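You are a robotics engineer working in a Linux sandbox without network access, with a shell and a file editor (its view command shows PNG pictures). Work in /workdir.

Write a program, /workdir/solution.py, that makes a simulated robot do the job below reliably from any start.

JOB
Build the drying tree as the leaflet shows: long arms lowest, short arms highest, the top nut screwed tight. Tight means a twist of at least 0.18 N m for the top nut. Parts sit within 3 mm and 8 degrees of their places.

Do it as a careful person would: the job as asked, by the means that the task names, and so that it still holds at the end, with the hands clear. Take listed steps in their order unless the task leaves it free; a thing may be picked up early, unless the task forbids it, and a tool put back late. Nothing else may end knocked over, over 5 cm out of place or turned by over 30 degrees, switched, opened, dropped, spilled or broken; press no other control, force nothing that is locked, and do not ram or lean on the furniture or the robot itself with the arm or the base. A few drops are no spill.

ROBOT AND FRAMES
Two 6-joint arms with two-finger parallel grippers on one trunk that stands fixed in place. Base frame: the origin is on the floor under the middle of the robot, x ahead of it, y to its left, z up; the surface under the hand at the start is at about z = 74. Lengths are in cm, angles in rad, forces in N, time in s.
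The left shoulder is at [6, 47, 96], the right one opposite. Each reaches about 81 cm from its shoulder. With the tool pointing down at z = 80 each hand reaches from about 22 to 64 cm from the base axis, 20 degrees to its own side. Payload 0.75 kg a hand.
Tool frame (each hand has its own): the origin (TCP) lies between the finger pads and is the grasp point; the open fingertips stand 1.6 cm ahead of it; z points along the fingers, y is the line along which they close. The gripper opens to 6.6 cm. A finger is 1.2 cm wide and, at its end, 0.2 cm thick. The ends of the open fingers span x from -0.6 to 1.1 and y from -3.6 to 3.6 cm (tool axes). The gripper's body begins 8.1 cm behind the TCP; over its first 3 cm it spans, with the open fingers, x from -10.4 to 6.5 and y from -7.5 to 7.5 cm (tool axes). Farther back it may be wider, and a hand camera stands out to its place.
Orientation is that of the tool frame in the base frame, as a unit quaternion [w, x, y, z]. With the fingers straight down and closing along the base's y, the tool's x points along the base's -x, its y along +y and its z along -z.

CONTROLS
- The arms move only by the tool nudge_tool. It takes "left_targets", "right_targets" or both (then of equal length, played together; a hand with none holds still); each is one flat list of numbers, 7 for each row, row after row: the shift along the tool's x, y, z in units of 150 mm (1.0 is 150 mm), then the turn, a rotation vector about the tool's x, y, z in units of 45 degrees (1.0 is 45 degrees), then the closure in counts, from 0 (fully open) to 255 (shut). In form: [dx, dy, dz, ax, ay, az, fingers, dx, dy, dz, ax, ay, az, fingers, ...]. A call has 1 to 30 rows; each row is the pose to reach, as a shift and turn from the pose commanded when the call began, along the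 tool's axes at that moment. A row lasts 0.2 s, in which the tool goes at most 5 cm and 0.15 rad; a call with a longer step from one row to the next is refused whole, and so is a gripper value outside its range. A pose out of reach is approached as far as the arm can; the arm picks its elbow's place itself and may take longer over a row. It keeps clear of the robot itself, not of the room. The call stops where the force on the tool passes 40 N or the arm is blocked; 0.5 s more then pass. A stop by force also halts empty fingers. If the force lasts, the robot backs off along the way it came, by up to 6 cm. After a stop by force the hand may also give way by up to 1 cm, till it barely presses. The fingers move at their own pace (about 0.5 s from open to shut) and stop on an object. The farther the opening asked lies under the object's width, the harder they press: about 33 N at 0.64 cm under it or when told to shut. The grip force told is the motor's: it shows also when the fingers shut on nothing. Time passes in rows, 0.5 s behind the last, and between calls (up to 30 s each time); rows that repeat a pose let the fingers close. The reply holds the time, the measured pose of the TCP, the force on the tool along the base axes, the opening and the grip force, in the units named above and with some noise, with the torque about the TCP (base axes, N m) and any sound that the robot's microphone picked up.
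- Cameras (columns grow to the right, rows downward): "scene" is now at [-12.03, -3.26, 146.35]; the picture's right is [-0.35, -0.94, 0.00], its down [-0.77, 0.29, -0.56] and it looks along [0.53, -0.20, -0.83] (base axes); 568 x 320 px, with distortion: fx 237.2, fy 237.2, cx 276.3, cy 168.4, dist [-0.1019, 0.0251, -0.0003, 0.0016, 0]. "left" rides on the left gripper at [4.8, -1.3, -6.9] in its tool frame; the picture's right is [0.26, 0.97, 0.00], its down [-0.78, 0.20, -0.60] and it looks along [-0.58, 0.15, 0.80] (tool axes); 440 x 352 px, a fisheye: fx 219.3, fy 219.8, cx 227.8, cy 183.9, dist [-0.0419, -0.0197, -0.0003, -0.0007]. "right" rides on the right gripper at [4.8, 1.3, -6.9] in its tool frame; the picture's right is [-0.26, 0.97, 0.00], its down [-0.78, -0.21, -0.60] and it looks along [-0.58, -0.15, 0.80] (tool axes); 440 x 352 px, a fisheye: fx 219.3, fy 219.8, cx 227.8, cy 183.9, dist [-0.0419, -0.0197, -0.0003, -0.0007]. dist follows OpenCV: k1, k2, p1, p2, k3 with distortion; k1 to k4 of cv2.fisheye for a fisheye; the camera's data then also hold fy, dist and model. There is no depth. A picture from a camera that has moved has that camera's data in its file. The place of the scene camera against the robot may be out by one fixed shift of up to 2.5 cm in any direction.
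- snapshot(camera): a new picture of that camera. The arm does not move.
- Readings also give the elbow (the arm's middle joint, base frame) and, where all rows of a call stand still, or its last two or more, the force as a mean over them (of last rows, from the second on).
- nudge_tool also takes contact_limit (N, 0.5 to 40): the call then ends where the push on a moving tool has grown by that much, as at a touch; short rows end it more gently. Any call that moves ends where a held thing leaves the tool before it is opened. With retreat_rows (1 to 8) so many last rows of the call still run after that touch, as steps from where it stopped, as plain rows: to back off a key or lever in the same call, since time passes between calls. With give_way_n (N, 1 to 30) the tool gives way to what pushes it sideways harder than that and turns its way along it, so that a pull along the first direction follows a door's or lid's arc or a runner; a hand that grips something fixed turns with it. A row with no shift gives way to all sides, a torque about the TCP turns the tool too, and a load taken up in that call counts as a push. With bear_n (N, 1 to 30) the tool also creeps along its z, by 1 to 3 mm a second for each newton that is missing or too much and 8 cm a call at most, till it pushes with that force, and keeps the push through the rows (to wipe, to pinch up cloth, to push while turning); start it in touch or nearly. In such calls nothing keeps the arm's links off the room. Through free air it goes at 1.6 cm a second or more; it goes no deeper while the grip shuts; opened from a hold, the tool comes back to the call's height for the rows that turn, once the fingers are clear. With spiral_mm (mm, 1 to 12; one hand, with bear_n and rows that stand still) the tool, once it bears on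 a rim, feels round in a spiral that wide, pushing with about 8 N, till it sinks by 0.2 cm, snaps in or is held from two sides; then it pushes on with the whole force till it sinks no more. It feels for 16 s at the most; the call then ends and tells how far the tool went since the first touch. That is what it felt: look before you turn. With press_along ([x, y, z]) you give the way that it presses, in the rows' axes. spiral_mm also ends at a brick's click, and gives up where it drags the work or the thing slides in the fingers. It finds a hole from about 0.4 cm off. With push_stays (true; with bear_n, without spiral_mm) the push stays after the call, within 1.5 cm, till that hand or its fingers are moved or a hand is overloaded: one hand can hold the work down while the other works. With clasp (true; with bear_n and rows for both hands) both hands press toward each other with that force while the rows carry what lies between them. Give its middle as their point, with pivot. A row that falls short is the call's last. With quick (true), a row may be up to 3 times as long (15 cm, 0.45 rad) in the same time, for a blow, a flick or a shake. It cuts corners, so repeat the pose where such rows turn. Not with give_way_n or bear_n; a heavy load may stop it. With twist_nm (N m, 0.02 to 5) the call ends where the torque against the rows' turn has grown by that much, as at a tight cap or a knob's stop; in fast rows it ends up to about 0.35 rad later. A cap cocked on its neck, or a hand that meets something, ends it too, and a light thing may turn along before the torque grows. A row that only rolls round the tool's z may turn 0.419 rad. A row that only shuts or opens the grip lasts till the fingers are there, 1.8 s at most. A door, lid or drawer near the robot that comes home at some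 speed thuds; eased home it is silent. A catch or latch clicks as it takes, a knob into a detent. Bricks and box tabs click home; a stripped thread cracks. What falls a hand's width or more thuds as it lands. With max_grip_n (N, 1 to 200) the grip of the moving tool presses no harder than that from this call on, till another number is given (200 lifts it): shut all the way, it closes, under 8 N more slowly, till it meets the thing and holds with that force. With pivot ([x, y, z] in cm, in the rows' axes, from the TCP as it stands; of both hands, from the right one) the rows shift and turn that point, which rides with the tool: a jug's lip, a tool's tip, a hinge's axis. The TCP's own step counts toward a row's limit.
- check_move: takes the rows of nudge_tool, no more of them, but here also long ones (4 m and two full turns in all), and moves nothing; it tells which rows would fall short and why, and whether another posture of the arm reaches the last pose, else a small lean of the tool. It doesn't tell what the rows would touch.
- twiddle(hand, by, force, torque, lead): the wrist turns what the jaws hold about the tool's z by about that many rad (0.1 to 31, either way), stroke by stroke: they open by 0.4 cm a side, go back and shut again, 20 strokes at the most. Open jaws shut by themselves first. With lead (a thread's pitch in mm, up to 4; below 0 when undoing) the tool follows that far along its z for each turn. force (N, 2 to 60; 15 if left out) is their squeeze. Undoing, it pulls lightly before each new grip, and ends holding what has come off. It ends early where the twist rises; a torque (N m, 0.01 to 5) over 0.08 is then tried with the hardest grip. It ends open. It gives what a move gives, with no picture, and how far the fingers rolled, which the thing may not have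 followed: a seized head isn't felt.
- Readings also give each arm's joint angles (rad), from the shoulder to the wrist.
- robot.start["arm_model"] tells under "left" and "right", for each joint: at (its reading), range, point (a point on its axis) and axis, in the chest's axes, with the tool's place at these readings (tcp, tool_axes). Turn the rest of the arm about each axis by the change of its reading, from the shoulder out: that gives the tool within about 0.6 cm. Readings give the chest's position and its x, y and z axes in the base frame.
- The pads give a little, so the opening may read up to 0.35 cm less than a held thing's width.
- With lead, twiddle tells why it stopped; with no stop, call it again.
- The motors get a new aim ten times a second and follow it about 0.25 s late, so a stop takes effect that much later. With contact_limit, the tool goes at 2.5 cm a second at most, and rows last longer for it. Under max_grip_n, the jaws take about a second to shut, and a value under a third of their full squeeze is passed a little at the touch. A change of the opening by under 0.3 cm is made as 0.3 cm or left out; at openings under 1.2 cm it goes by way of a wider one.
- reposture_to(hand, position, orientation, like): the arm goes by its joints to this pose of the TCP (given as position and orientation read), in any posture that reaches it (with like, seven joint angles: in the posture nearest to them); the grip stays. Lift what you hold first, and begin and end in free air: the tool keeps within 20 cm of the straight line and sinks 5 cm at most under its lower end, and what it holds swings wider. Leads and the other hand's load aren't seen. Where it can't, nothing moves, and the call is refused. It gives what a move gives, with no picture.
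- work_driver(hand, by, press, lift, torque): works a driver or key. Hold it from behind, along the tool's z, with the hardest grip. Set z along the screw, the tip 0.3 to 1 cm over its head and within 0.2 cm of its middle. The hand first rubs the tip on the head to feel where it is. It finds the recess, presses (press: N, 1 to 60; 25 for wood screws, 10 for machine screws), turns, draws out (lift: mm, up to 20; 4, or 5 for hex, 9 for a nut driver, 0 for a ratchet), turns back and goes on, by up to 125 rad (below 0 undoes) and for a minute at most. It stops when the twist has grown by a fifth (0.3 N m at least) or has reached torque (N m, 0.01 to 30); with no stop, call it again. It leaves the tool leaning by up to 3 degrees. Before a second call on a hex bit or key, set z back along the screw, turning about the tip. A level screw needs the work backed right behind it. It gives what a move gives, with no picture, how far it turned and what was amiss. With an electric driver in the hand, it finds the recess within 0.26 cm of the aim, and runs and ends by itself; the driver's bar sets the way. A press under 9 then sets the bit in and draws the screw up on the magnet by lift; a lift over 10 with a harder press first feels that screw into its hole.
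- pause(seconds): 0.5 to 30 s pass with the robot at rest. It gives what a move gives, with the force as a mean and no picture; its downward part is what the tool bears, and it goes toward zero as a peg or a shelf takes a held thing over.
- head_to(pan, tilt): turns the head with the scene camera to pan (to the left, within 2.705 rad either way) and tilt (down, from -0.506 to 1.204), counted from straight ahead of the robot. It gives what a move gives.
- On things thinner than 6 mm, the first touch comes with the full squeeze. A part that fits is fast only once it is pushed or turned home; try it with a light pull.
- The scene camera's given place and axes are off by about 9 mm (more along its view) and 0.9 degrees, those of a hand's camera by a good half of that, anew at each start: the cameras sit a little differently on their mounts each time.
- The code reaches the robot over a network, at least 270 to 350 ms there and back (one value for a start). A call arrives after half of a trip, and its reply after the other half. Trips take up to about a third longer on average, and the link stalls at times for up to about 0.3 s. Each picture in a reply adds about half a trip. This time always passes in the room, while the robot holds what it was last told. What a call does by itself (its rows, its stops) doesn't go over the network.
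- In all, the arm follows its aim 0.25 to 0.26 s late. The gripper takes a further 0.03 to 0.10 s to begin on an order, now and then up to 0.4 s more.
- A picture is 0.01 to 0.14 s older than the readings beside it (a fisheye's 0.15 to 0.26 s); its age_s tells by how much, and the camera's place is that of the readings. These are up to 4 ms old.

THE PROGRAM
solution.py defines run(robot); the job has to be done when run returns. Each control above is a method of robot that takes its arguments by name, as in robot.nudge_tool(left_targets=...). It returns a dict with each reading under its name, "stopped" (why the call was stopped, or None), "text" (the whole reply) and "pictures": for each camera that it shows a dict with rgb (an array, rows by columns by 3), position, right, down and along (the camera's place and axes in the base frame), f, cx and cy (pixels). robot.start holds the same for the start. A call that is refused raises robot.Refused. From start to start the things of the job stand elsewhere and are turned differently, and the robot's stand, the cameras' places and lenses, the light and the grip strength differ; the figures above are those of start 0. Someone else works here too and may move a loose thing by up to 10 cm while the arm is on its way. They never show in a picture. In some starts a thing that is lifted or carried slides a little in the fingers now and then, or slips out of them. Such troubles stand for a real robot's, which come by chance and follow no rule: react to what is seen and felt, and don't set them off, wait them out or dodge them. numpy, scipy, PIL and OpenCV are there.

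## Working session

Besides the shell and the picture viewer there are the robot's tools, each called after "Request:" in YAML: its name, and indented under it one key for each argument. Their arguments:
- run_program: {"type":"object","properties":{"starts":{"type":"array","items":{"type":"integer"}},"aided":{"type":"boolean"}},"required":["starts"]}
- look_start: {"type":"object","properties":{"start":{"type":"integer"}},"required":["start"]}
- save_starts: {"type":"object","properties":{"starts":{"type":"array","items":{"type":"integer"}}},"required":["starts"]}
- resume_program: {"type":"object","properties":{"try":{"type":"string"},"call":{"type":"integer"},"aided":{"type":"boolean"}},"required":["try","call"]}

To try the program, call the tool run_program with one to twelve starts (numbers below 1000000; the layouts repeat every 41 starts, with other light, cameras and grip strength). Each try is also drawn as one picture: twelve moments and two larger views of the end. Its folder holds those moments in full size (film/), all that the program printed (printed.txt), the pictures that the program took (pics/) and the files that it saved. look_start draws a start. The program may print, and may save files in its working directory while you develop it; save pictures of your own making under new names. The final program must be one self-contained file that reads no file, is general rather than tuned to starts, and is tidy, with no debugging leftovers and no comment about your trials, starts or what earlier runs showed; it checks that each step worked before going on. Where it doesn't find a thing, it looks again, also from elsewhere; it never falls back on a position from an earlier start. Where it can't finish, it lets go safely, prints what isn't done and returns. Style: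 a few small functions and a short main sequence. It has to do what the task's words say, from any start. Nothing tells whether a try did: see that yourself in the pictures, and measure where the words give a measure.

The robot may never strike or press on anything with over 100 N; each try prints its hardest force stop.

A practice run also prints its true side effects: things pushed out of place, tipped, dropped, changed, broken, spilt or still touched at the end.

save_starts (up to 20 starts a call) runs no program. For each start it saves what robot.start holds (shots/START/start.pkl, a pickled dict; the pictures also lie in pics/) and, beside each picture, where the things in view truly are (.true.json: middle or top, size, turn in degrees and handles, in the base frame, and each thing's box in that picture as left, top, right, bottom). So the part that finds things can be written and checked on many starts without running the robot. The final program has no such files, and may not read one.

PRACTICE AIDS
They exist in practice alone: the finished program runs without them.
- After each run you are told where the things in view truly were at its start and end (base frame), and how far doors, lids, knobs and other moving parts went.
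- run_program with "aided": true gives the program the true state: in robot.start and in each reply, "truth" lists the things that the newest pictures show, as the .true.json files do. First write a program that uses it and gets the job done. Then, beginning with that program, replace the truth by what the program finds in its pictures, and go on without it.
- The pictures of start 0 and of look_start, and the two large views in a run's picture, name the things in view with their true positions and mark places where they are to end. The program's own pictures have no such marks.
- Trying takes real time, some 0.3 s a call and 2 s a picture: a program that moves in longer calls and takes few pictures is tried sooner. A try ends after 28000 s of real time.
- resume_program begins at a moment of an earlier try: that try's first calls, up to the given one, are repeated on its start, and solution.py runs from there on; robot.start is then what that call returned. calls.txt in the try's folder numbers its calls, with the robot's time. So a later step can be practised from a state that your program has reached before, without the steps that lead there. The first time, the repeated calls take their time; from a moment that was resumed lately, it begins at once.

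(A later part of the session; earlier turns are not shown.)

```bash
cd /workdir && cat src/p3_vision.py src/p4_hand.py
```

```text
# ------------------------------------------------------------------ pictures

FINGER_OUTLINE = np.array([[2.2, 3.5, -5.4], [1.517, 1.638, -1.65], [0.91, 0, 1.745],
                           [-0.091, -0.048, 1.582], [-2.033, 0.502, -3.65], [-3.2, 0.85, -7]])




def camera_pose(picture):
    u, _, v = np.linalg.svd(np.c_[picture["right"], picture["down"], picture["along"]])
    return pose(picture["position"], u @ v)


def pick_out(image, pixels):
    pixels = np.asarray(pixels, np.float32)
    flat = np.r_[pixels.reshape(-1, 2), np.zeros((-pixels[..., 0].size % 1024 + 1024, 2), np.float32)].reshape(-1, 1024, 2)
    values = cv2.remap(image, flat, None, cv2.INTER_LINEAR).reshape(-1, *image.shape[2:])
    return values[:pixels[..., 0].size].reshape(pixels.shape[:-1] + image.shape[2:])


def ramp(value, start, end):
    return np.clip((value - start) / (end - start), 0, 1)


class View:
    """One picture of a hand's fisheye camera, with the pose that it was taken from."""

    def __init__(self, picture, hand, balls=()):
        self.hand, self.width, self.balls, self.jaw = hand, hand.width, balls, None
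        self.read = joints_for(hand.side, camera_pose(picture) @ inverse(hand.stated_mount))
        self.rgb = cv2.GaussianBlur(picture["rgb"].astype(np.float32), (0, 0), 0.6)
        self.focus, self.centre = np.array([picture["f"], picture["fy"]]), np.array([picture["cx"], picture["cy"]])
        self.bend = np.array(picture["dist"], float)
        self.place()

    def place(self):
        self.T = tool_at(self.hand.side, self.read + self.hand.offset) @ self.hand.mount

    @property
    def eye(self):
        return self.T[:3, 3]

    def project(self, points, T=None):
        x, y, z = np.moveaxis(carry(inverse(self.T if T is None else T), points), -1, 0)
        off = np.hypot(x, y) + 1e-9
        angle = np.minimum(np.arctan2(off, z), 1.5)
        scale = angle * np.polyval(np.r_[self.bend[::-1], 1], angle * angle) / off
        return np.stack([x * scale, y * scale], -1) * self.focus + self.centre

    def onto(self, pixels, height):
        """Where the rays through some pixels meet a level plane."""
        flat = cv2.fisheye.undistortPoints(((pixels - self.centre) / self.focus)[None], np.eye(3), self.bend)[0]
        rays = layer(1, flat) @ self.T[:3, :3].T
        return self.eye + rays * ((height - self.eye[2]) / np.minimum(rays[:, 2], -1e-3))[:, None]

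    def fingers(self, steps=12):
        """The outlines of the two fingers in the tool's frame."""
        outline = np.vstack([np.linspace(a, b, steps) for a, b in zip(FINGER_OUTLINE, FINGER_OUTLINE[1:])])
        return [(outline + [0, self.width / 2, 0]) * [1, sign, 1] for sign in (1, -1)]

    @cached_property
    def clear(self):
        """1 where the picture shows the room, 0 where it shows the robot or nothing."""
        return self.past_fingers((1, -1))

    def past_fingers(self, sides):
        rows, columns = np.indices(self.rgb.shape[:2])
        clear = np.uint8(np.hypot(columns - self.centre[0], rows - self.centre[1]) < 0.97 * self.focus[0])
        for sign in sides:
            outline = np.r_[self.fingers()[sign < 0], np.linspace([-3.2, 6 * sign, -8], [2.2, 9 * sign, -6], 8)]
            cv2.fillPoly(clear, [np.int32(self.project(outline, self.hand.mount).round())], 0)
        for *middle, radius in self.balls:
            size = self.focus[0] * (radius + 0.25) / max(length(middle - self.eye), radius)
            cv2.circle(clear, np.int32(self.project(middle)), int(size), 0, -1)
        return cv2.erode(clear, np.ones((5, 5)), borderValue=0).astype(np.float32)

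    def sees(self, points):
        """Which points neither the robot nor a mask hides; a finger hides nothing on the camera's side of its pad."""
        pixels = self.project(points)
        between = abs(points[:, 1]) < self.width / 2 + 0.15
        return (pick_out(self.clear, pixels) > 0.99) | (self.jaw is not None and between & (pick_out(self.jaw, pixels) > 0.99))

    def without(self, parts):
        """The same picture with some parts masked out."""
        view = copy(self)
        view.clear = self.clear.copy()
        for part in parts:
            piece = part.shape.solid * 100 + (part.shape.points[:, 0] // 3 if "arm" in part.kind else 0)
            for k in np.unique(piece):
                outline = cv2.convexHull(np.int32(self.project(carry(part.T, part.shape.points[piece == k])).round()))
                cv2.drawContours(view.clear, [outline], 0, 0, -1)
                cv2.drawContours(view.clear, [outline], 0, 0, 5)
        return view

    def riding(self):
        """The same picture, placed in the tool's frame."""
        view = self.without([])
        view.T, view.jaw = self.hand.mount, self.past_fingers([sign for sign in (1, -1) if sign * self.hand.mount[1, 3] > self.width / 2])
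        return view

    @cached_property
    def colours(self):
        """How well each pixel fits each colour, judged against the colour of the table."""
        red, green, blue = np.moveaxis(np.log((self.rgb + 8) / (self.hand.white + 8)), -1, 0)
        warm, leafy, light = (red - blue) / self.hand.vivid, (green - (red + blue) / 2) / self.hand.vivid, (red + green + blue) / 3
        maps = {"green": ramp(leafy - 0.12 * warm.clip(0), 0.08, 0.18),
                "wood": ramp(warm, 0.24, 0.42) * ramp(light, -1.6, -1.2) * ramp(leafy, 0, 0.04),
                "rack": ramp(warm, 0.16, 0.3) * ramp(light, -0.5, -0.8) * ramp(leafy, 0.02, -0.01)}
        grey = 1 - np.maximum.reduce(list(maps.values()))
        maps.update(dark=grey * ramp(light, -0.3, -0.5), pale=grey * ramp(light, -0.9, -0.6), black=grey * ramp(light, -1.0, -1.2))
        maps["metal"] = np.maximum(maps["pale"], 0.8 * (1 - maps["wood"]) * (1 - maps["black"]))  # it mirrors what is near
        maps["foreign"] = np.maximum(ramp(warm, 0.05, 0.12), ramp(light, -0.35, -0.55))
        maps["mesh"] = ramp(cv2.GaussianBlur(abs(light - cv2.GaussianBlur(light, (0, 0), 2)).clip(0, 0.06), (0, 0), 3), 0.012, 0.025)
        return {name: np.uint8(255 * share) for name, share in maps.items()}

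    def shows(self, colour, pixels):
        return pick_out(self.colours[colour], pixels) / 255


# ------------------------------------------------------------------ fitting parts to pictures

def outline_of(part, view, others=()):
    """The edge samples that the camera sees: place, outward normal, direction, whether it is a silhouette, and weight."""
    shape, eye = part.shape, carry(inverse(part.T), view.eye)
    sight = eye - shape.points
    front, next_front = (sight * shape.face).sum(1) > 0, (sight * shape.next_face).sum(1) > 0
    seen = np.flatnonzero(np.where(shape.rounded, front != next_front, front | next_front))
    normal = unit(np.cross(sight[seen], shape.along[seen]))
    corner, silhouette = (shape.face + shape.next_face)[seen], (front != next_front)[seen]
    normal *= np.sign((normal * corner).sum(1))[:, None]
    points, turn = carry(part.T, shape.points[seen]), part.T[:3, :3].T
    hidden = Bulk([part]).hides(points, view.eye, -0.02)
    hidden[np.arange(len(seen)), shape.solid[seen]] = False
    keep = ~hidden.any(1) & view.sees(points)
    keep[keep] = ~Bulk([other for other in others if other is not part]).hides(points[keep], view.eye, 0.05).any(1)
    points += shape.eased[seen] * (np.where(silhouette[:, None], normal, unit(corner)) - corner) @ turn
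    return points[keep], normal[keep] @ turn, shape.along[seen][keep] @ turn, silhouette[keep], shape.weight[seen][keep]


def edges_near(part, view, others, reach):
    """Looks for the part's edges within so many pixels: samples, normals, misses (cm), pixels per cm, trust and more."""
    points, normal, along, silhouette, weight = outline_of(part, view, others)
    pixels = view.project(points)
    outward = (view.project(points + 0.01 * normal) - pixels) / 0.01
    steps = np.arange(-reach - 2, reach + 2.1, 0.5)
    line = pixels[:, None] + steps[:, None] * unit(outward)[:, None]
    aside = unit(view.project(points + 0.01 * along) - pixels)[:, None]
    profile = sum(pick_out(view.rgb, line + k * aside) for k in (-1, 0, 1)) / 3
    slope = length(profile[:, 2:] - profile[:, :-2])
    before, peak, after = slope[:, 2:-4], slope[:, 3:-3], slope[:, 4:-2]
    own = view.shows("pale" if part.kind == "foot" else part.shape.colour, line)
    if part.kind == "foot":
        own = np.where((carry(inverse(part.T), points)[:, 2] > 1.1)[:, None], own, view.shows("dark", line))
    inside, outside = own[:, 1:-7], own[:, 7:-1] * silhouette[:, None]
    score = (np.sqrt(peak) * (peak >= before) * (peak >= after) * np.exp(-0.7 * (steps[4:-4] / reach) ** 2)
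             * (0.1 + inside) * (1 - 0.5 * outside))
    best = np.arange(len(points)), score.argmax(1)
    found = steps[4:-4][best[1]] + 0.25 * (before - after)[best] / np.minimum((before - 2 * peak + after)[best], -1e-6)
    trust = ramp(peak[best], 3, 14) * inside[best] * (score[best] > 0)
    return points, normal, found / length(outward), length(outward), trust, silhouette, weight


def leeway(shift, turn, axes=np.eye(3)):
    """How far a pose may be off along and about some axes, as a covariance in the base frame."""
    spread = np.kron(np.eye(2), axes) * np.r_[np.broadcast_to(shift, 3), np.broadcast_to(turn, 3)]
    return spread @ spread.T


def tied(parts, about, together, play=1.0):
    """The leeway of some parts that move about a point nearly as one."""
    levers = np.vstack([np.eye(6) - np.kron([[0, 1], [0, 0]], np.cross(np.eye(3), part.middle - about)) for part in parts])
    return levers @ together @ levers.T + block_diag(*[leeway(0.03 * play, 0.015 * play)] * len(parts))


def nudged(T, about, step):
    return pose(about + step[:3], step[3:]) @ pose(-about) @ T


def fit(parts, views, part_leeway, view_leeway, others=(), reaches=(6, 4, 2.5, 1.5, 1.5)):
    """Moves parts and views within their leeway till the edges agree; gives how the views were moved.

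    A part may look a third of a pixel fatter or slimmer than it is, which must not be taken for its distance.
    """
    prior = np.linalg.inv(block_diag(*part_leeway, *(view_leeway or [leeway(1e-4, 1e-5)] * len(views))))
    moved = np.zeros(len(prior))
    for reach in reaches:
        terms = []
        for (i, part), (j, view) in itertools.product(enumerate(parts), enumerate(views, len(parts))):
            points, normal, miss, scale, trust, silhouette, weight = edges_near(part, view, others, reach)
            rows = np.c_[normal, np.cross(points - part.middle, normal), -normal, -np.cross(points - view.eye, normal)]
            terms.append((np.r_[6 * i:6 * i + 6, 6 * j:6 * j + 6], rows * scale[:, None], miss * scale, trust * weight, silhouette))
        step = np.zeros(len(prior))
        for softness in (reach, reach / 2, reach / 3, reach / 4):
            matrix, pull = prior.copy(), -prior @ moved
            for index, rows, miss, trust, silhouette in terms:
                weight = trust / (1 + ((miss - rows @ step[index]) / softness) ** 2)
                weighted = rows.T * weight - np.outer(rows.T @ (weight * silhouette), weight * silhouette) / (weight @ silhouette + 9)
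                matrix[np.ix_(index, index)] += weighted @ rows
                pull[index] += weighted @ miss
            step = np.linalg.solve(matrix, pull)
        moved += step
        for thing, about, its_step in zip([*parts, *views], [p.middle for p in parts] + [v.eye for v in views],
                                          step.reshape(-1, 6)):
            thing.T = nudged(thing.T, about, its_step)
    return moved[6 * len(parts):]


def support(part, views, others=()):
    """How many of the part's edge samples the pictures bear out, and how many they should show."""
    sightings = [edges_near(part, view, others, 1.5) for view in views]
    return (sum((trust * ramp(abs(miss * scale), 1.4, 0.7)).sum() for _, _, miss, scale, trust, *_ in sightings),
            sum(len(sighting[0]) for sighting in sightings))


def refit(part, views, its_leeway, others=(), guesses=()):
    """Fits one part to the pictures, from other guesses too if they hardly bear it out; tells whether they then do."""
    def tried(T):
        trial = Part(part.kind, T)
        fit([trial], views, [its_leeway], [], others, (9, 6, 4, 2.5, 1.5, 1.5))
        good, seen = support(trial, views, others)
        return good - 0.35 * seen, good / max(seen, 40), trial.T

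    others = [other for other in others if other is not part]
    merit, part.share, T = tried(part.T)
    if part.share < 0.65:
        rivals = [result for result in map(tried, guesses) if result[1] > part.share + 0.12]
        _, part.share, T = max([(merit + 8 * len(views), part.share, T), *rivals], key=lambda result: result[0])
    if part.share > 0.42:
        part.T = T
    return part.share > 0.42


# ------------------------------------------------------------------ moving a hand

OPEN = 6.6
FRICTION = np.array([5.5, 8, 8, 3, 2, 6]) * 1e-3  # how far each joint's aim leads it before it slides
STIFFNESS = np.array([43, 265, 227, 10.4, 37.1, 10.4])  # N m per rad


def beads(xs, ys, zs, radius):
    return [(x, y, z, radius) for x in xs for y in ys for z in zs]


FINGER = np.array(beads((0.2, 0.62), [0.22], [1.35], 0.32) + beads((0.0, 0.85), [0.4], [0.6], 0.45)
                  + beads((-0.3, 1.1), [0.65], [-0.4], 0.6) + beads((-0.6, 0.45, 1.5), [1.05], [-1.6], 0.8)
                  + beads((-0.9, 0.5, 1.9), [1.5], [-3.1], 1.1) + beads((-1.6, 0.35, 2.3), [1.7], (-5, -7), 1.45))
BODY = np.array(beads((-5, -7.5, -10), (-1.2, 1.2), (-11, -13), 2.3) + beads((-0.7, 1.7), np.linspace(-6.2, 6.2, 7), [-9.3], 2.0)
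                + beads([-1], (-1, 1), (-12.5, -16), 3.8) + [(4.7, 1.3, -8.5, 2.5), (3.5, 0, -11.5, 2.5)])


def gripper_balls(width):
    """The right gripper in its tool's frame, as balls (x, y, z, radius)."""
    finger = FINGER + [0, width / 2, 0, 0]
    return np.r_[finger, finger * [1, -1, 1, 1], BODY]


class Hand:
    """One arm with its gripper and camera. Joint angles are true ones: the readings plus an offset."""

    def __init__(self, robot, side):
        self.robot, self.side, self.shoulder = robot, side, (MIRROR[side] @ SHOULDER)[:3, 3]
        self.offset, self.lead = np.zeros(6), np.zeros(6)
        self.closure, self.held, self.hold, self.grip, self.fellow = 0, None, None, None, None
        self.note(robot.start)
        self.stated_mount = inverse(tool_at(side, self.read)) @ camera_pose(robot.start["pictures"][side])
        self.mount, self.white, self.vivid = self.stated_mount, None, None
        self.blank = View(robot.start["pictures"][side], self)  # shows what the open fingers hide

    def note(self, reply):
        w, *v = unit(np.array(reply[self.side + "_orientation"], float))
        turn = unit(np.array(v)) * 2 * np.arctan2(length(v), w)
        self.read = joints_for(self.side, pose(reply[self.side + "_position"], turn))
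        self.width = reply[self.side + "_grip_width"]
        self.force = np.array(reply.get(self.side + "_mean force", reply[self.side + "_force"]))
        self.reply = reply
        if self.held:
            self.held.T = self.tool @ self.hold

    @property
    def q(self):
        return self.read + self.offset

    @property
    def tool(self):
        return tool_at(self.side, self.q)

    def room(self, q):
        """How far the joints are from their nearest limit in a posture; below zero it is out of reach."""
        return min((q - self.offset - JOINT_LOW).min(), (JOINT_HIGH - q + self.offset).min())

    def reachable(self, q):
        return np.clip(q - self.offset, JOINT_LOW, JOINT_HIGH) + self.offset

    def balls(self, q=None, width=None):
        """The arm as balls: its gripper, then seven from the wrist on and five from the elbow on."""
        elbow, wrist, tool = links(self.side, self.q if q is None else q)
        gripper = gripper_balls(width or self.width) @ MIRROR[self.side]
        limbs = np.r_[np.linspace(wrist[:3, 3], elbow[:3, 3], 7, endpoint=False),
                      np.linspace(elbow[:3, 3], self.shoulder, 5)]
        return np.r_[np.c_[carry(tool, gripper[:, :3]), gripper[:, 3]], np.c_[limbs, np.full(12, 4.5)]]

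    def play(self, aims, pressing=False, **options):
        """Sends joint aims, one a row. Unless it presses, a joint that has slid is taken to be led by its friction."""
        back, before = inverse(tool_at(self.side, self.read + self.lead)), self.q
        units = np.repeat([15, np.pi / 4], 3)
        rows = [np.r_[screw(back @ tool_at(self.side, aim - self.offset)) / units, self.closure] for aim in aims]
        try:
            reply = self.robot.nudge_tool(**{self.side + "_targets": np.ravel(rows).tolist()}, **options)
        except self.robot.Refused as refusal:
            raise Trouble(f"a move of the {self.side} hand was refused: {refusal}") from None
        self.note(reply)
        self.lead = np.zeros(6) if reply["stopped"] else aims[-1] - self.q
        if not (pressing or reply["stopped"]):
            moved = self.q - before
            self.lead = np.where(abs(moved) > 0.008, FRICTION * np.sign(moved), self.lead.clip(-FRICTION, FRICTION))
        self.fellow.note(reply)
        for hand in (self, self.fellow):
            if hand.held and abs(hand.width - hand.grip.width) > 0.45:
                part, hand.held = hand.held, None
                raise Dropped(part, f"has slipped from the {hand.side} hand")
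        return not reply["stopped"]

    def follow(self, path, speed=3.5):
        """Runs along a list of postures at so many cm a row, starting and ending gently."""
        path = np.array([self.q + self.lead, *path])
        fine = np.vstack([np.linspace(a, b, 20, endpoint=False) for a, b in zip(path, path[1:])] + [path[-1:]])
        tools = [tool_at(self.side, q) for q in fine]
        steps = np.array([gap(A, B) for A, B in zip(tools, tools[1:])])
        rows = np.r_[0, np.cumsum(np.maximum.reduce([length(steps[:, :3]) / speed, length(steps[:, 3:]) / 0.12,
                                                      abs(np.diff(fine, axis=0)).max(1) / 0.14]) + 1e-9)]
        calls = int(rows[-1] // 20) + 1
        share = rows[-1] / calls
        ease = np.minimum(np.minimum(*np.array([[1], [-1]]) * np.arange(int(share) + 3) + [[1], [int(share) + 3]]), 3)
        for call in range(calls):
            at = share * (call + np.cumsum(ease) / ease.sum()) if share > 1 else [share / 2, share]
            aims = np.array([np.interp(at, rows, joint) for joint in fine.T]).T
            moved = aims[-1] - aims[max(len(aims) - 4, 0)]
            push = FRICTION * np.tanh(moved / 0.004)
            if not self.play([*(aims + push), aims[-1] + push]):
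                raise Trouble(f"the {self.side} hand was stopped: {self.reply['stopped']}")

    def shift(self, path, push=0.0, **options):
        """A small move along some postures, with the joints' friction taken up first so that they start together."""
        change = path[-1] - self.q
        lead = np.where(abs(change) > 5e-4, FRICTION * np.sign(change), self.lead.clip(-FRICTION, FRICTION) / 2)
        return self.play([q + lead + push for q in (*path, path[-1])], **options)

    def glide(self, goal, held=np.eye(4), speed=0.5, **options):
        """Takes a pose that rides with the tool straight to the goal, at so many cm a row, as far as the arm reaches."""
        start = self.tool @ held
        way = gap(start, goal)
        rows = int(np.clip(max(length(way[:3]) / speed, length(way[3:]) / 0.05), 2, 28))
        poses = [nudged(start, start[:3, 3], way * (k + 1) / rows) for k in range(rows)]
        return self.shift([self.reachable(joints_for(self.side, T @ inverse(held))) for T in poses], **options)

    def correction(self, goal, held):
        """The change of the shoulder's and the wrist's joints that gives a riding pose the goal's place and heading."""
        change, joints, axes = np.zeros(6), [1, 3, 4, 5], [0, 1, 2, 5]
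        for _ in range(2):
            miss = gap(tool_at(self.side, self.q + change) @ held, goal)
            change[joints] += np.linalg.solve(jacobian(self.side, self.q + change, held)[np.ix_(axes, joints)], miss[axes])
        return change

    def settle(self, goal, held):
        """Takes up what a move has left between a riding pose and its goal."""
        for leave in np.linspace(0.13, 0.34, 8):
            miss = gap(self.tool @ held, goal)
            if abs(miss[2]) < leave and length(miss[:2]) < leave + 0.07:
                break
            self.shift(np.linspace(self.q, self.q + self.correction(goal, held), 4)[1:])

    def dip(self, goal, held, depth, lead=0.013, wiggle=0.0):
        """Sets the wrist for a riding pose to pass through the goal, and takes it to some depth by the shoulder alone.

        The other joints are left to their friction, which would bend the way if they moved.
        """
        change = self.correction(goal, held)
        turn = self.correction(goal @ spin(2, wiggle), held) - change
        drop = change[1] + depth / -jacobian(self.side, self.q, held)[2, 1]
        wrist, shoulder = self.q + change * [0, 0, 0, 1, 1, 1], np.eye(6)[1]
        shares = [(0, 0), (0.4, 0), (0.7, 0), (1, 0)] + ([(1, 1), (1, -1), (1, 0)] if wiggle else []) + [(1, 0)]
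        self.play([wrist + shoulder * (drop * part + lead * np.sign(drop)) + turn * way for part, way in shares], pressing=True)

    def effort(self, force, held):
        """How far the joints' aims must lead them for a riding point to push with a force."""
        return jacobian(self.side, self.q, held)[:3].T @ force / 100 / STIFFNESS

    def relax(self):
        self.play(np.linspace(self.q + self.lead, self.q, 5)[1:], pressing=True)

    def roll(self, change, **options):
        """Turns the tool about its own z; tells whether nothing stopped it."""
        start, step = self.q + self.lead, np.eye(6)[5] * MIRROR[self.side][1, 1] * change
        shares = np.linspace(0, 1, int(abs(change) / 0.4) + 2)[1:]
        return self.play([start + step * share for share in (*shares, 1, 1)], pressing=True, **options)

    @property
    def rolled(self):
        return self.q[5] * MIRROR[self.side][1, 1]

    @property
    def twist(self):
        """The torque with which the tool turns about its z, with the wrist's friction."""
        return -self.tool[:3, 2] @ self.reply[self.side + "_torque"]

    def jaws(self, width, **options):
        self.closure = float(np.clip(255 * (1 - width / OPEN), 0, 255))
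        self.play([self.q + self.lead] * 5, pressing=True, **options)
```

```bash
cd /workdir && cat src/p5_calibrate.py src/p6_find.py
```

```text
# ------------------------------------------------------------------ calibrating the hands

OFFSET_SPREAD = np.radians([1.5, 1.5, 1.5, 3, 3, 3])
VIEW_LEEWAY = leeway(0.15, 0.005)  # what the joints' offsets leave unexplained


def palette(views):
    """The table's colour in some pictures, and how vivid the wood on it looks."""
    spots = layer(TABLE, np.mgrid[26:62, -55:55].reshape(2, -1).T)
    seen = np.vstack([pick_out(v.rgb, v.project(spots))[pick_out(v.clear, v.project(spots)) > 0.99] for v in views])
    white = np.median(seen[seen.mean(1) > 0.5 * np.percentile(seen.mean(1), 80)], axis=0)
    red, green, blue = np.log((seen + 8) / (white + 8)).T
    wood = (red - blue > 0.3) & (red > green) & (red > -0.3)
    return white, np.median(np.r_[(red - blue)[wood] / 0.6, 1])


def true_mount(views):
    """Where the camera sits on its gripper, from the dark outlines that the fingers leave in every picture."""
    view = views[0]
    shade = np.percentile([v.rgb.mean(2) for v in views], 70, axis=0)
    patches, _ = ndimage.label(ndimage.binary_opening(shade > 0.55 * view.hand.white.mean(), iterations=2))
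    room = ndimage.binary_fill_holes(patches == np.bincount(patches[patches > 0]).argmax())
    depth = np.where(room, ndimage.distance_transform_edt(room) - 0.5, 0.5 - ndimage.distance_transform_edt(~room))
    tips = np.vstack([outline[14:46] for outline in view.fingers()])

    def misses(x):
        pixels = view.project(tips, view.hand.stated_mount @ unscrew(x))
        return np.r_[ndimage.map_coordinates(depth, pixels.T[::-1], order=1, mode="nearest"), x[3:] * 120]

    x = least_squares(misses, np.zeros(6), loss="soft_l1", f_scale=3).x
    return view.hand.stated_mount @ unscrew(least_squares(misses, x, loss="soft_l1", f_scale=0.5).x)


def landmarks(view):
    """The round parts that a picture shows whole: kind, and middle in the camera's frame."""
    for kind, size in (("foot", 16), ("dish", 14.2), ("hub", 6)):
        mask = cv2.morphologyEx(np.uint8((view.colours[SHAPES[kind].colour] > 127) * view.clear), cv2.MORPH_OPEN, np.ones((3, 3)))
        for outline in cv2.findContours(mask, cv2.RETR_EXTERNAL, cv2.CHAIN_APPROX_NONE)[0]:
            whole = pick_out(cv2.erode(view.clear, np.ones((3, 3))), outline[:, 0]).mean() > 0.9
            flat = np.float32(view.onto(outline[:, 0].astype(float), TABLE + 1)[:, :2])
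            middle, sides, _ = cv2.minAreaRect(flat)
            if (whole and len(outline) > 40 and 0.8 * size < min(sides) < 1.25 * size and max(sides) < 1.7 * size
                    and cv2.contourArea(flat) > 0.65 * np.prod(sides) and length(np.r_[middle] - view.eye[:2]) < 42):
                yield kind, carry(inverse(view.T), [*middle, TABLE + 1])


def rough_offsets(hands, views):
    """Finds the joints' offsets with which all pictures put the landmarks in the same places."""
    sightings = [(view, *landmark) for view in views for landmark in landmarks(view)]

    def places(x):
        for hand, offset in zip(hands, x.reshape(2, 6) * OFFSET_SPREAD):
            hand.offset = offset
        for view in views:
            view.place()
        rays = np.array([view.T[:3, :3] @ point for view, _, point in sightings])
        return np.array([view.eye + ray * (TABLE + 1 - view.eye[2]) / ray[2] for (view, *_), ray in zip(sightings, rays)])

    if len(sightings) < 8:
        raise Trouble("too few parts are in view to calibrate the cameras")
    kinds, x = np.array([kind for _, kind, _ in sightings]), np.zeros(12)
    for gate in (5, 3, 1.5):
        near = cdist(places(x), places(x)) < np.where(kinds == "hub", gate, 3 * gate)
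        first, second = np.nonzero(np.triu(near & (kinds == kinds[:, None]), 1))
        x = least_squares(lambda x: np.r_[(lambda p: p[first] - p[second])(places(x)).ravel(), 0.3 * x], x,
                          loss="cauchy", f_scale=gate / 4).x
    places(x)


def calibrate(hands, parts, views, doubt, others=()):
    """Fits all parts and views at once, the views tied together by their hand's offsets, and corrects those."""
    effect = np.zeros((len(views), 6, 2, 6))
    for k, view in enumerate(views):
        view.place()
        effect[k, :, hands.index(view.hand)] = jacobian(view.hand.side, view.read + view.hand.offset, view.hand.mount)
    effect, spread = effect.reshape(-1, 12), np.diag(np.tile(OFFSET_SPREAD * doubt, 2) ** 2)
    together = effect @ spread @ effect.T + block_diag(*[VIEW_LEEWAY] * len(views))
    moved = fit(parts, views, [resting_leeway(part) for part in parts], [together], [*parts, *others])
    for hand, change in zip(hands, (spread @ effect.T @ np.linalg.solve(together, moved)).reshape(2, 6)):
        hand.offset = hand.offset + change


def resting_leeway(part):
    """Whatever lies on the table itself is level and at a known height."""
    corners = carry(part.T, part.shape.points)
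    if abs(corners[:, 2].min() - TABLE) < 0.15 and abs(part.T[2, :3]).max() > 0.9995:
        return leeway((1, 1, 0.01), (0.002, 0.002, 0.2))
    return leeway(0.5, 0.1)


# ------------------------------------------------------------------ finding the parts on the table

CELL, CORNER = 0.4, np.array([16.0, -78.0])
SPOTS = np.moveaxis(np.indices((190, 391)), 0, -1) * CELL + CORNER


def votes(views, known, heights, test):
    """For each spot at each height, the share of the pictures in which it passes a test."""
    yes, asked = np.zeros((2, len(heights), *SPOTS.shape[:2]))
    for view in views:
        mask, near = view.without(known).clear * (view.colours["black"] < 127), length(SPOTS - view.eye[:2]) < 42
        for k, height in enumerate(heights):
            spots = layer(TABLE + height, SPOTS[near])
            pixels = view.project(spots)
            weight = pick_out(mask, pixels) * np.minimum(1, (30 / length(spots - view.eye)) ** 2)
            seen, passed = weight > 0, np.zeros(len(spots))
            passed[seen] = test(view, spots[seen], pixels[seen])
            yes[k][near] += weight * passed
            asked[k][near] += weight
    return yes / (asked + 0.4)


def coloured(*colours):
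    return lambda view, spots, pixels: sum(view.shows(colour, pixels) for colour in colours)


def flanked(view, spots, pixels):
    """The test for a post's axis: it is pale, with an upright edge on either side."""
    side = view.project(spots + 1.3 * unit(np.cross(UP, spots - view.eye))) - pixels
    step = [length(pick_out(view.rgb, pixels + way + 1.7 * unit(way)) - pick_out(view.rgb, pixels + way - 1.7 * unit(way)))
            for way in (side, -side)]
    return np.sqrt(ramp(step[0], 4, 22) * ramp(step[1], 4, 22)) * view.shows("pale", pixels)


def peaks(share, size, least):
    smooth = ndimage.gaussian_filter(share, size / CELL)
    top = (smooth == ndimage.maximum_filter(smooth, int(3 / CELL))) & (smooth > least)
    return SPOTS[top][np.argsort(-smooth[top])]


def bars(share, heights):
    """The straight runs, longest first, in a volume of votes: their two ends."""
    level, *cell = np.nonzero(share > 0.62)
    points, chance = np.c_[SPOTS[tuple(cell)], TABLE + heights[level]], np.random.default_rng(0)

    def run(start, way):
        along = (points - start) @ way
        near = np.flatnonzero(length(points - start - along[:, None] * way) < 0.6)
        near = near[np.argsort(along[near])]
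        return max(np.split(near, np.flatnonzero(np.diff(along[near]) > 1.0) + 1), key=len)

    while len(points) > 30:
        pairs = points[chance.integers(len(points), size=(1500, 2))]
        pairs = pairs[abs(length(pairs[:, 1] - pairs[:, 0]) - 10) < 6][:150]
        best = max((run(a, unit(b - a)) for a, b in pairs), key=len, default=[])
        if len(best) < 30:
            return
        for _ in range(2):
            middle = points[best].mean(0)
            way = np.linalg.svd(points[best] - middle, full_matrices=False)[2][0]
            best = run(middle, way)
        along = (points - middle) @ way
        first, last = along[best].min(), along[best].max()
        yield middle + first * way, middle + last * way
        points = points[length(points - middle - along.clip(first, last)[:, None] * way) > 1.1]


def best_views(place, views, count):
    seen = [view for view in views if pick_out(view.clear, view.project(place + UP * [[0], [1], [-1]])).any()]
    return sorted(seen, key=lambda view: length(view.eye - place))[:count]


@cache
def core_of(kind):
    """Points along the middle of an arm's bar, peg and tip."""
    long = SHAPES[kind].high[0, 0]
    return np.array([(x, 0, 0.6) for x in np.arange(-0.3, long - 0.2, 0.3)] + [(0, 0, -z) for z in np.arange(0.3, 1.6, 0.15)]
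                    + [(long - 0.46, 0, z) for z in (1.45, 1.6, 1.75)])


def filled(arms, views):
    """For each arm, how much of its core is wood in the pictures; seeing the table there, or being under it, counts against it."""
    cores = [carry(arm.T, core_of(arm.kind)) for arm in arms]
    points = np.vstack(cores)
    wood, table = np.zeros((2, len(points)))
    for view in views:
        pixels = view.project(points)
        weight = pick_out(view.clear, pixels) * np.minimum(1, (30 / length(points - view.eye)) ** 2)
        wood += weight * view.shows("wood", pixels)
        table += weight * (view.shows("pale", pixels) + view.shows("dark", pixels) - view.shows("black", pixels)).clip(0, 1)
    score = ((wood - 3 * table) / (wood + table + 0.5)).clip(-1.5) - 2 * ramp(points[:, 2], TABLE, TABLE - 0.5)
    return np.add.reduceat(score, np.cumsum([0, *map(len, cores[:-1])]))


def arms_along(middle, way, views):
    """The likeliest ways in which an arm lies along a line."""
    side, found = unit(np.cross(UP, way)), []
    for kind, flip, roll in itertools.product(ARMS, (0, np.pi), np.arange(8) * np.pi / 4):
        T = pose(middle, np.c_[way, side, np.cross(way, side)]) @ spin(2, flip) @ spin(0, roll)
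        arms = [Part(kind, T @ pose((slide - SHAPES[kind].middle[0], 0, -0.6))) for slide in np.arange(-11, 12) * 0.3]
        if arms[11].skin[:, 2].min() > TABLE - 0.9:
            found.append(max(zip(filled(arms, views), arms), key=lambda pair: pair[0]))
    return [arm for _, arm in sorted(found, key=lambda pair: -pair[0])]


def likeliest(guesses, views, known):
    """Fits each guess; gives the one that the pictures bear out best, if they do."""
    def merit(guess, reaches, view_leeway):
        its_views = [copy(view) for view in views]
        fit([guess], its_views, [resting_leeway(guess)], view_leeway, known, reaches)
        good, seen = support(guess, its_views, known)
        wood = filled([guess], its_views)[0] if "arm" in guess.kind else 0
        guess.share = good / max(seen, 150) * ("arm" not in guess.kind or wood > 0.72 * len(core_of(guess.kind)))
        return good - 0.45 * seen + 25 * wood

    if guesses:
        views = best_views(guesses[0].middle, views, 8)
        guesses = sorted(guesses, key=lambda guess: -merit(guess, (6, 3), []))[:3]
        best = max(guesses, key=lambda guess: merit(guess, (3, 2, 1.5), [VIEW_LEEWAY / 3] * len(views)))
        if best.share > 0.45 and Bulk(known).distance(carry(best.T, best.shape.inner)).min() > -0.1:
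            return best


def upright_parts(kinds, views, known, free):
    """The parts of these kinds, all of one colour, that stand on a free part of the table, the surest first."""
    shape, found = SHAPES[kinds[0]], []
    if "post" in kinds[0]:
        seeds = peaks(free * votes(views, known, (1.5, 4, 6.5), flanked).mean(0), 0.2, 0.3)[:10]
    else:
        seeds = peaks(free * votes(views, known, [shape.high[0, -1] / 2], coloured(shape.colour))[0], 0.55 * shape.high[0, 0], 0.35)[:8]
    for seed in seeds:
        guesses = [Part(kind, pose((*seed, TABLE), yaw * UP)) for kind in kinds for yaw in np.arange(max(shape.turns, 1)) * np.pi / 8]
        found += filter(None, [likeliest(guesses, views, known + found)])
    return sorted(found, key=lambda part: -part.share)


def lying_arms(views, known):
    """The arms along the runs of wood in the pictures; an arm's ends are sought anew till its bar stays where it is."""
    heights = np.arange(0.3, 5.4, 0.5)
    for first, last in bars(votes(views, known, heights, coloured("wood")), heights):
        near = [copy(view) for view in best_views((first + last) / 2, views, 9)]
        for arm in arms_along((first + last) / 2, unit(last - first), near)[:1]:
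            fit([arm], near, [leeway(0.5, 0.1)], [VIEW_LEEWAY / 3] * len(near), known, (7, 4, 2.5))
            for count in (5, 3, 3, 3):
                before = arm
                arm = likeliest(arms_along(carry(arm.T, (arm.shape.middle[0], 0, 0.6)), arm.T[:3, 0], near)[:count], views, known)
                if arm is None or arm.kind == before.kind and abs(arm.skin - before.skin).max() < 0.25:
                    break
            yield from filter(None, [arm])


def missing(parts):
    return Counter(ORDER) - Counter(part.kind for part in parts)


def find_parts(views, known, free=True, groups=("foot", "dish", "hub", "nut", "post", "arm", "arm")):
    """Adds to the known parts those of the missing ones that the pictures show."""
    for group in groups:
        kinds = [kind for kind in SHAPES if group in kind]
        if set(kinds) & set(missing(known)):
            for part in lying_arms(views, known) if group == "arm" else upright_parts(kinds, views, known, free):
                if part.kind in missing(known):
                    known.append(part)
                if not set(kinds) & set(missing(known)):
                    break


def obstacles(views, parts):
    """The racks, and the tall things at the back of the table, each as its top and a map of the distance to it."""
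    def patches(colour, height, size, region):
        share = ndimage.gaussian_filter(votes(views, parts, [height], coloured(colour))[0], size / 20)
        return ndimage.binary_opening((share > 0.58) & region, np.ones((size, size)))

    x, y = np.moveaxis(SPOTS, -1, 0)
    rails, racks = patches("rack", 1.4, 2, (20 < x) & (x < 60) & (abs(y) < 64)), np.zeros(x.shape, np.uint8)
    groups, count = ndimage.label(ndimage.binary_dilation(rails, np.ones((27, 7))))
    for group in range(1, count + 1):
        cv2.fillConvexPoly(racks, cv2.convexHull(np.argwhere(rails & (groups == group))[:, ::-1]), 1)
    tall = patches("foreign", 0, 9, x > 60) | patches("mesh", 0, 23, x > 58) | (x > 84)
    return [(TABLE + top, CELL * ndimage.distance_transform_edt(cells == 0)) for top, cells in ((2.0, racks), (30, tall))]


def unexplained(views, known):
    """Spots at and near which the pictures show wood or green plastic that is no known part."""
    share = ndimage.maximum_filter(votes(views, known, (0.8, 2.4), coloured("wood", "green")).max(0), int(4 / CELL))
    spots = SPOTS[::5, ::5][share[::5, ::5] > 0.6]
    return layer(TABLE + 2, spots[(20 < spots[:, 0]) & (abs(spots[:, 1]) < 66)])
```

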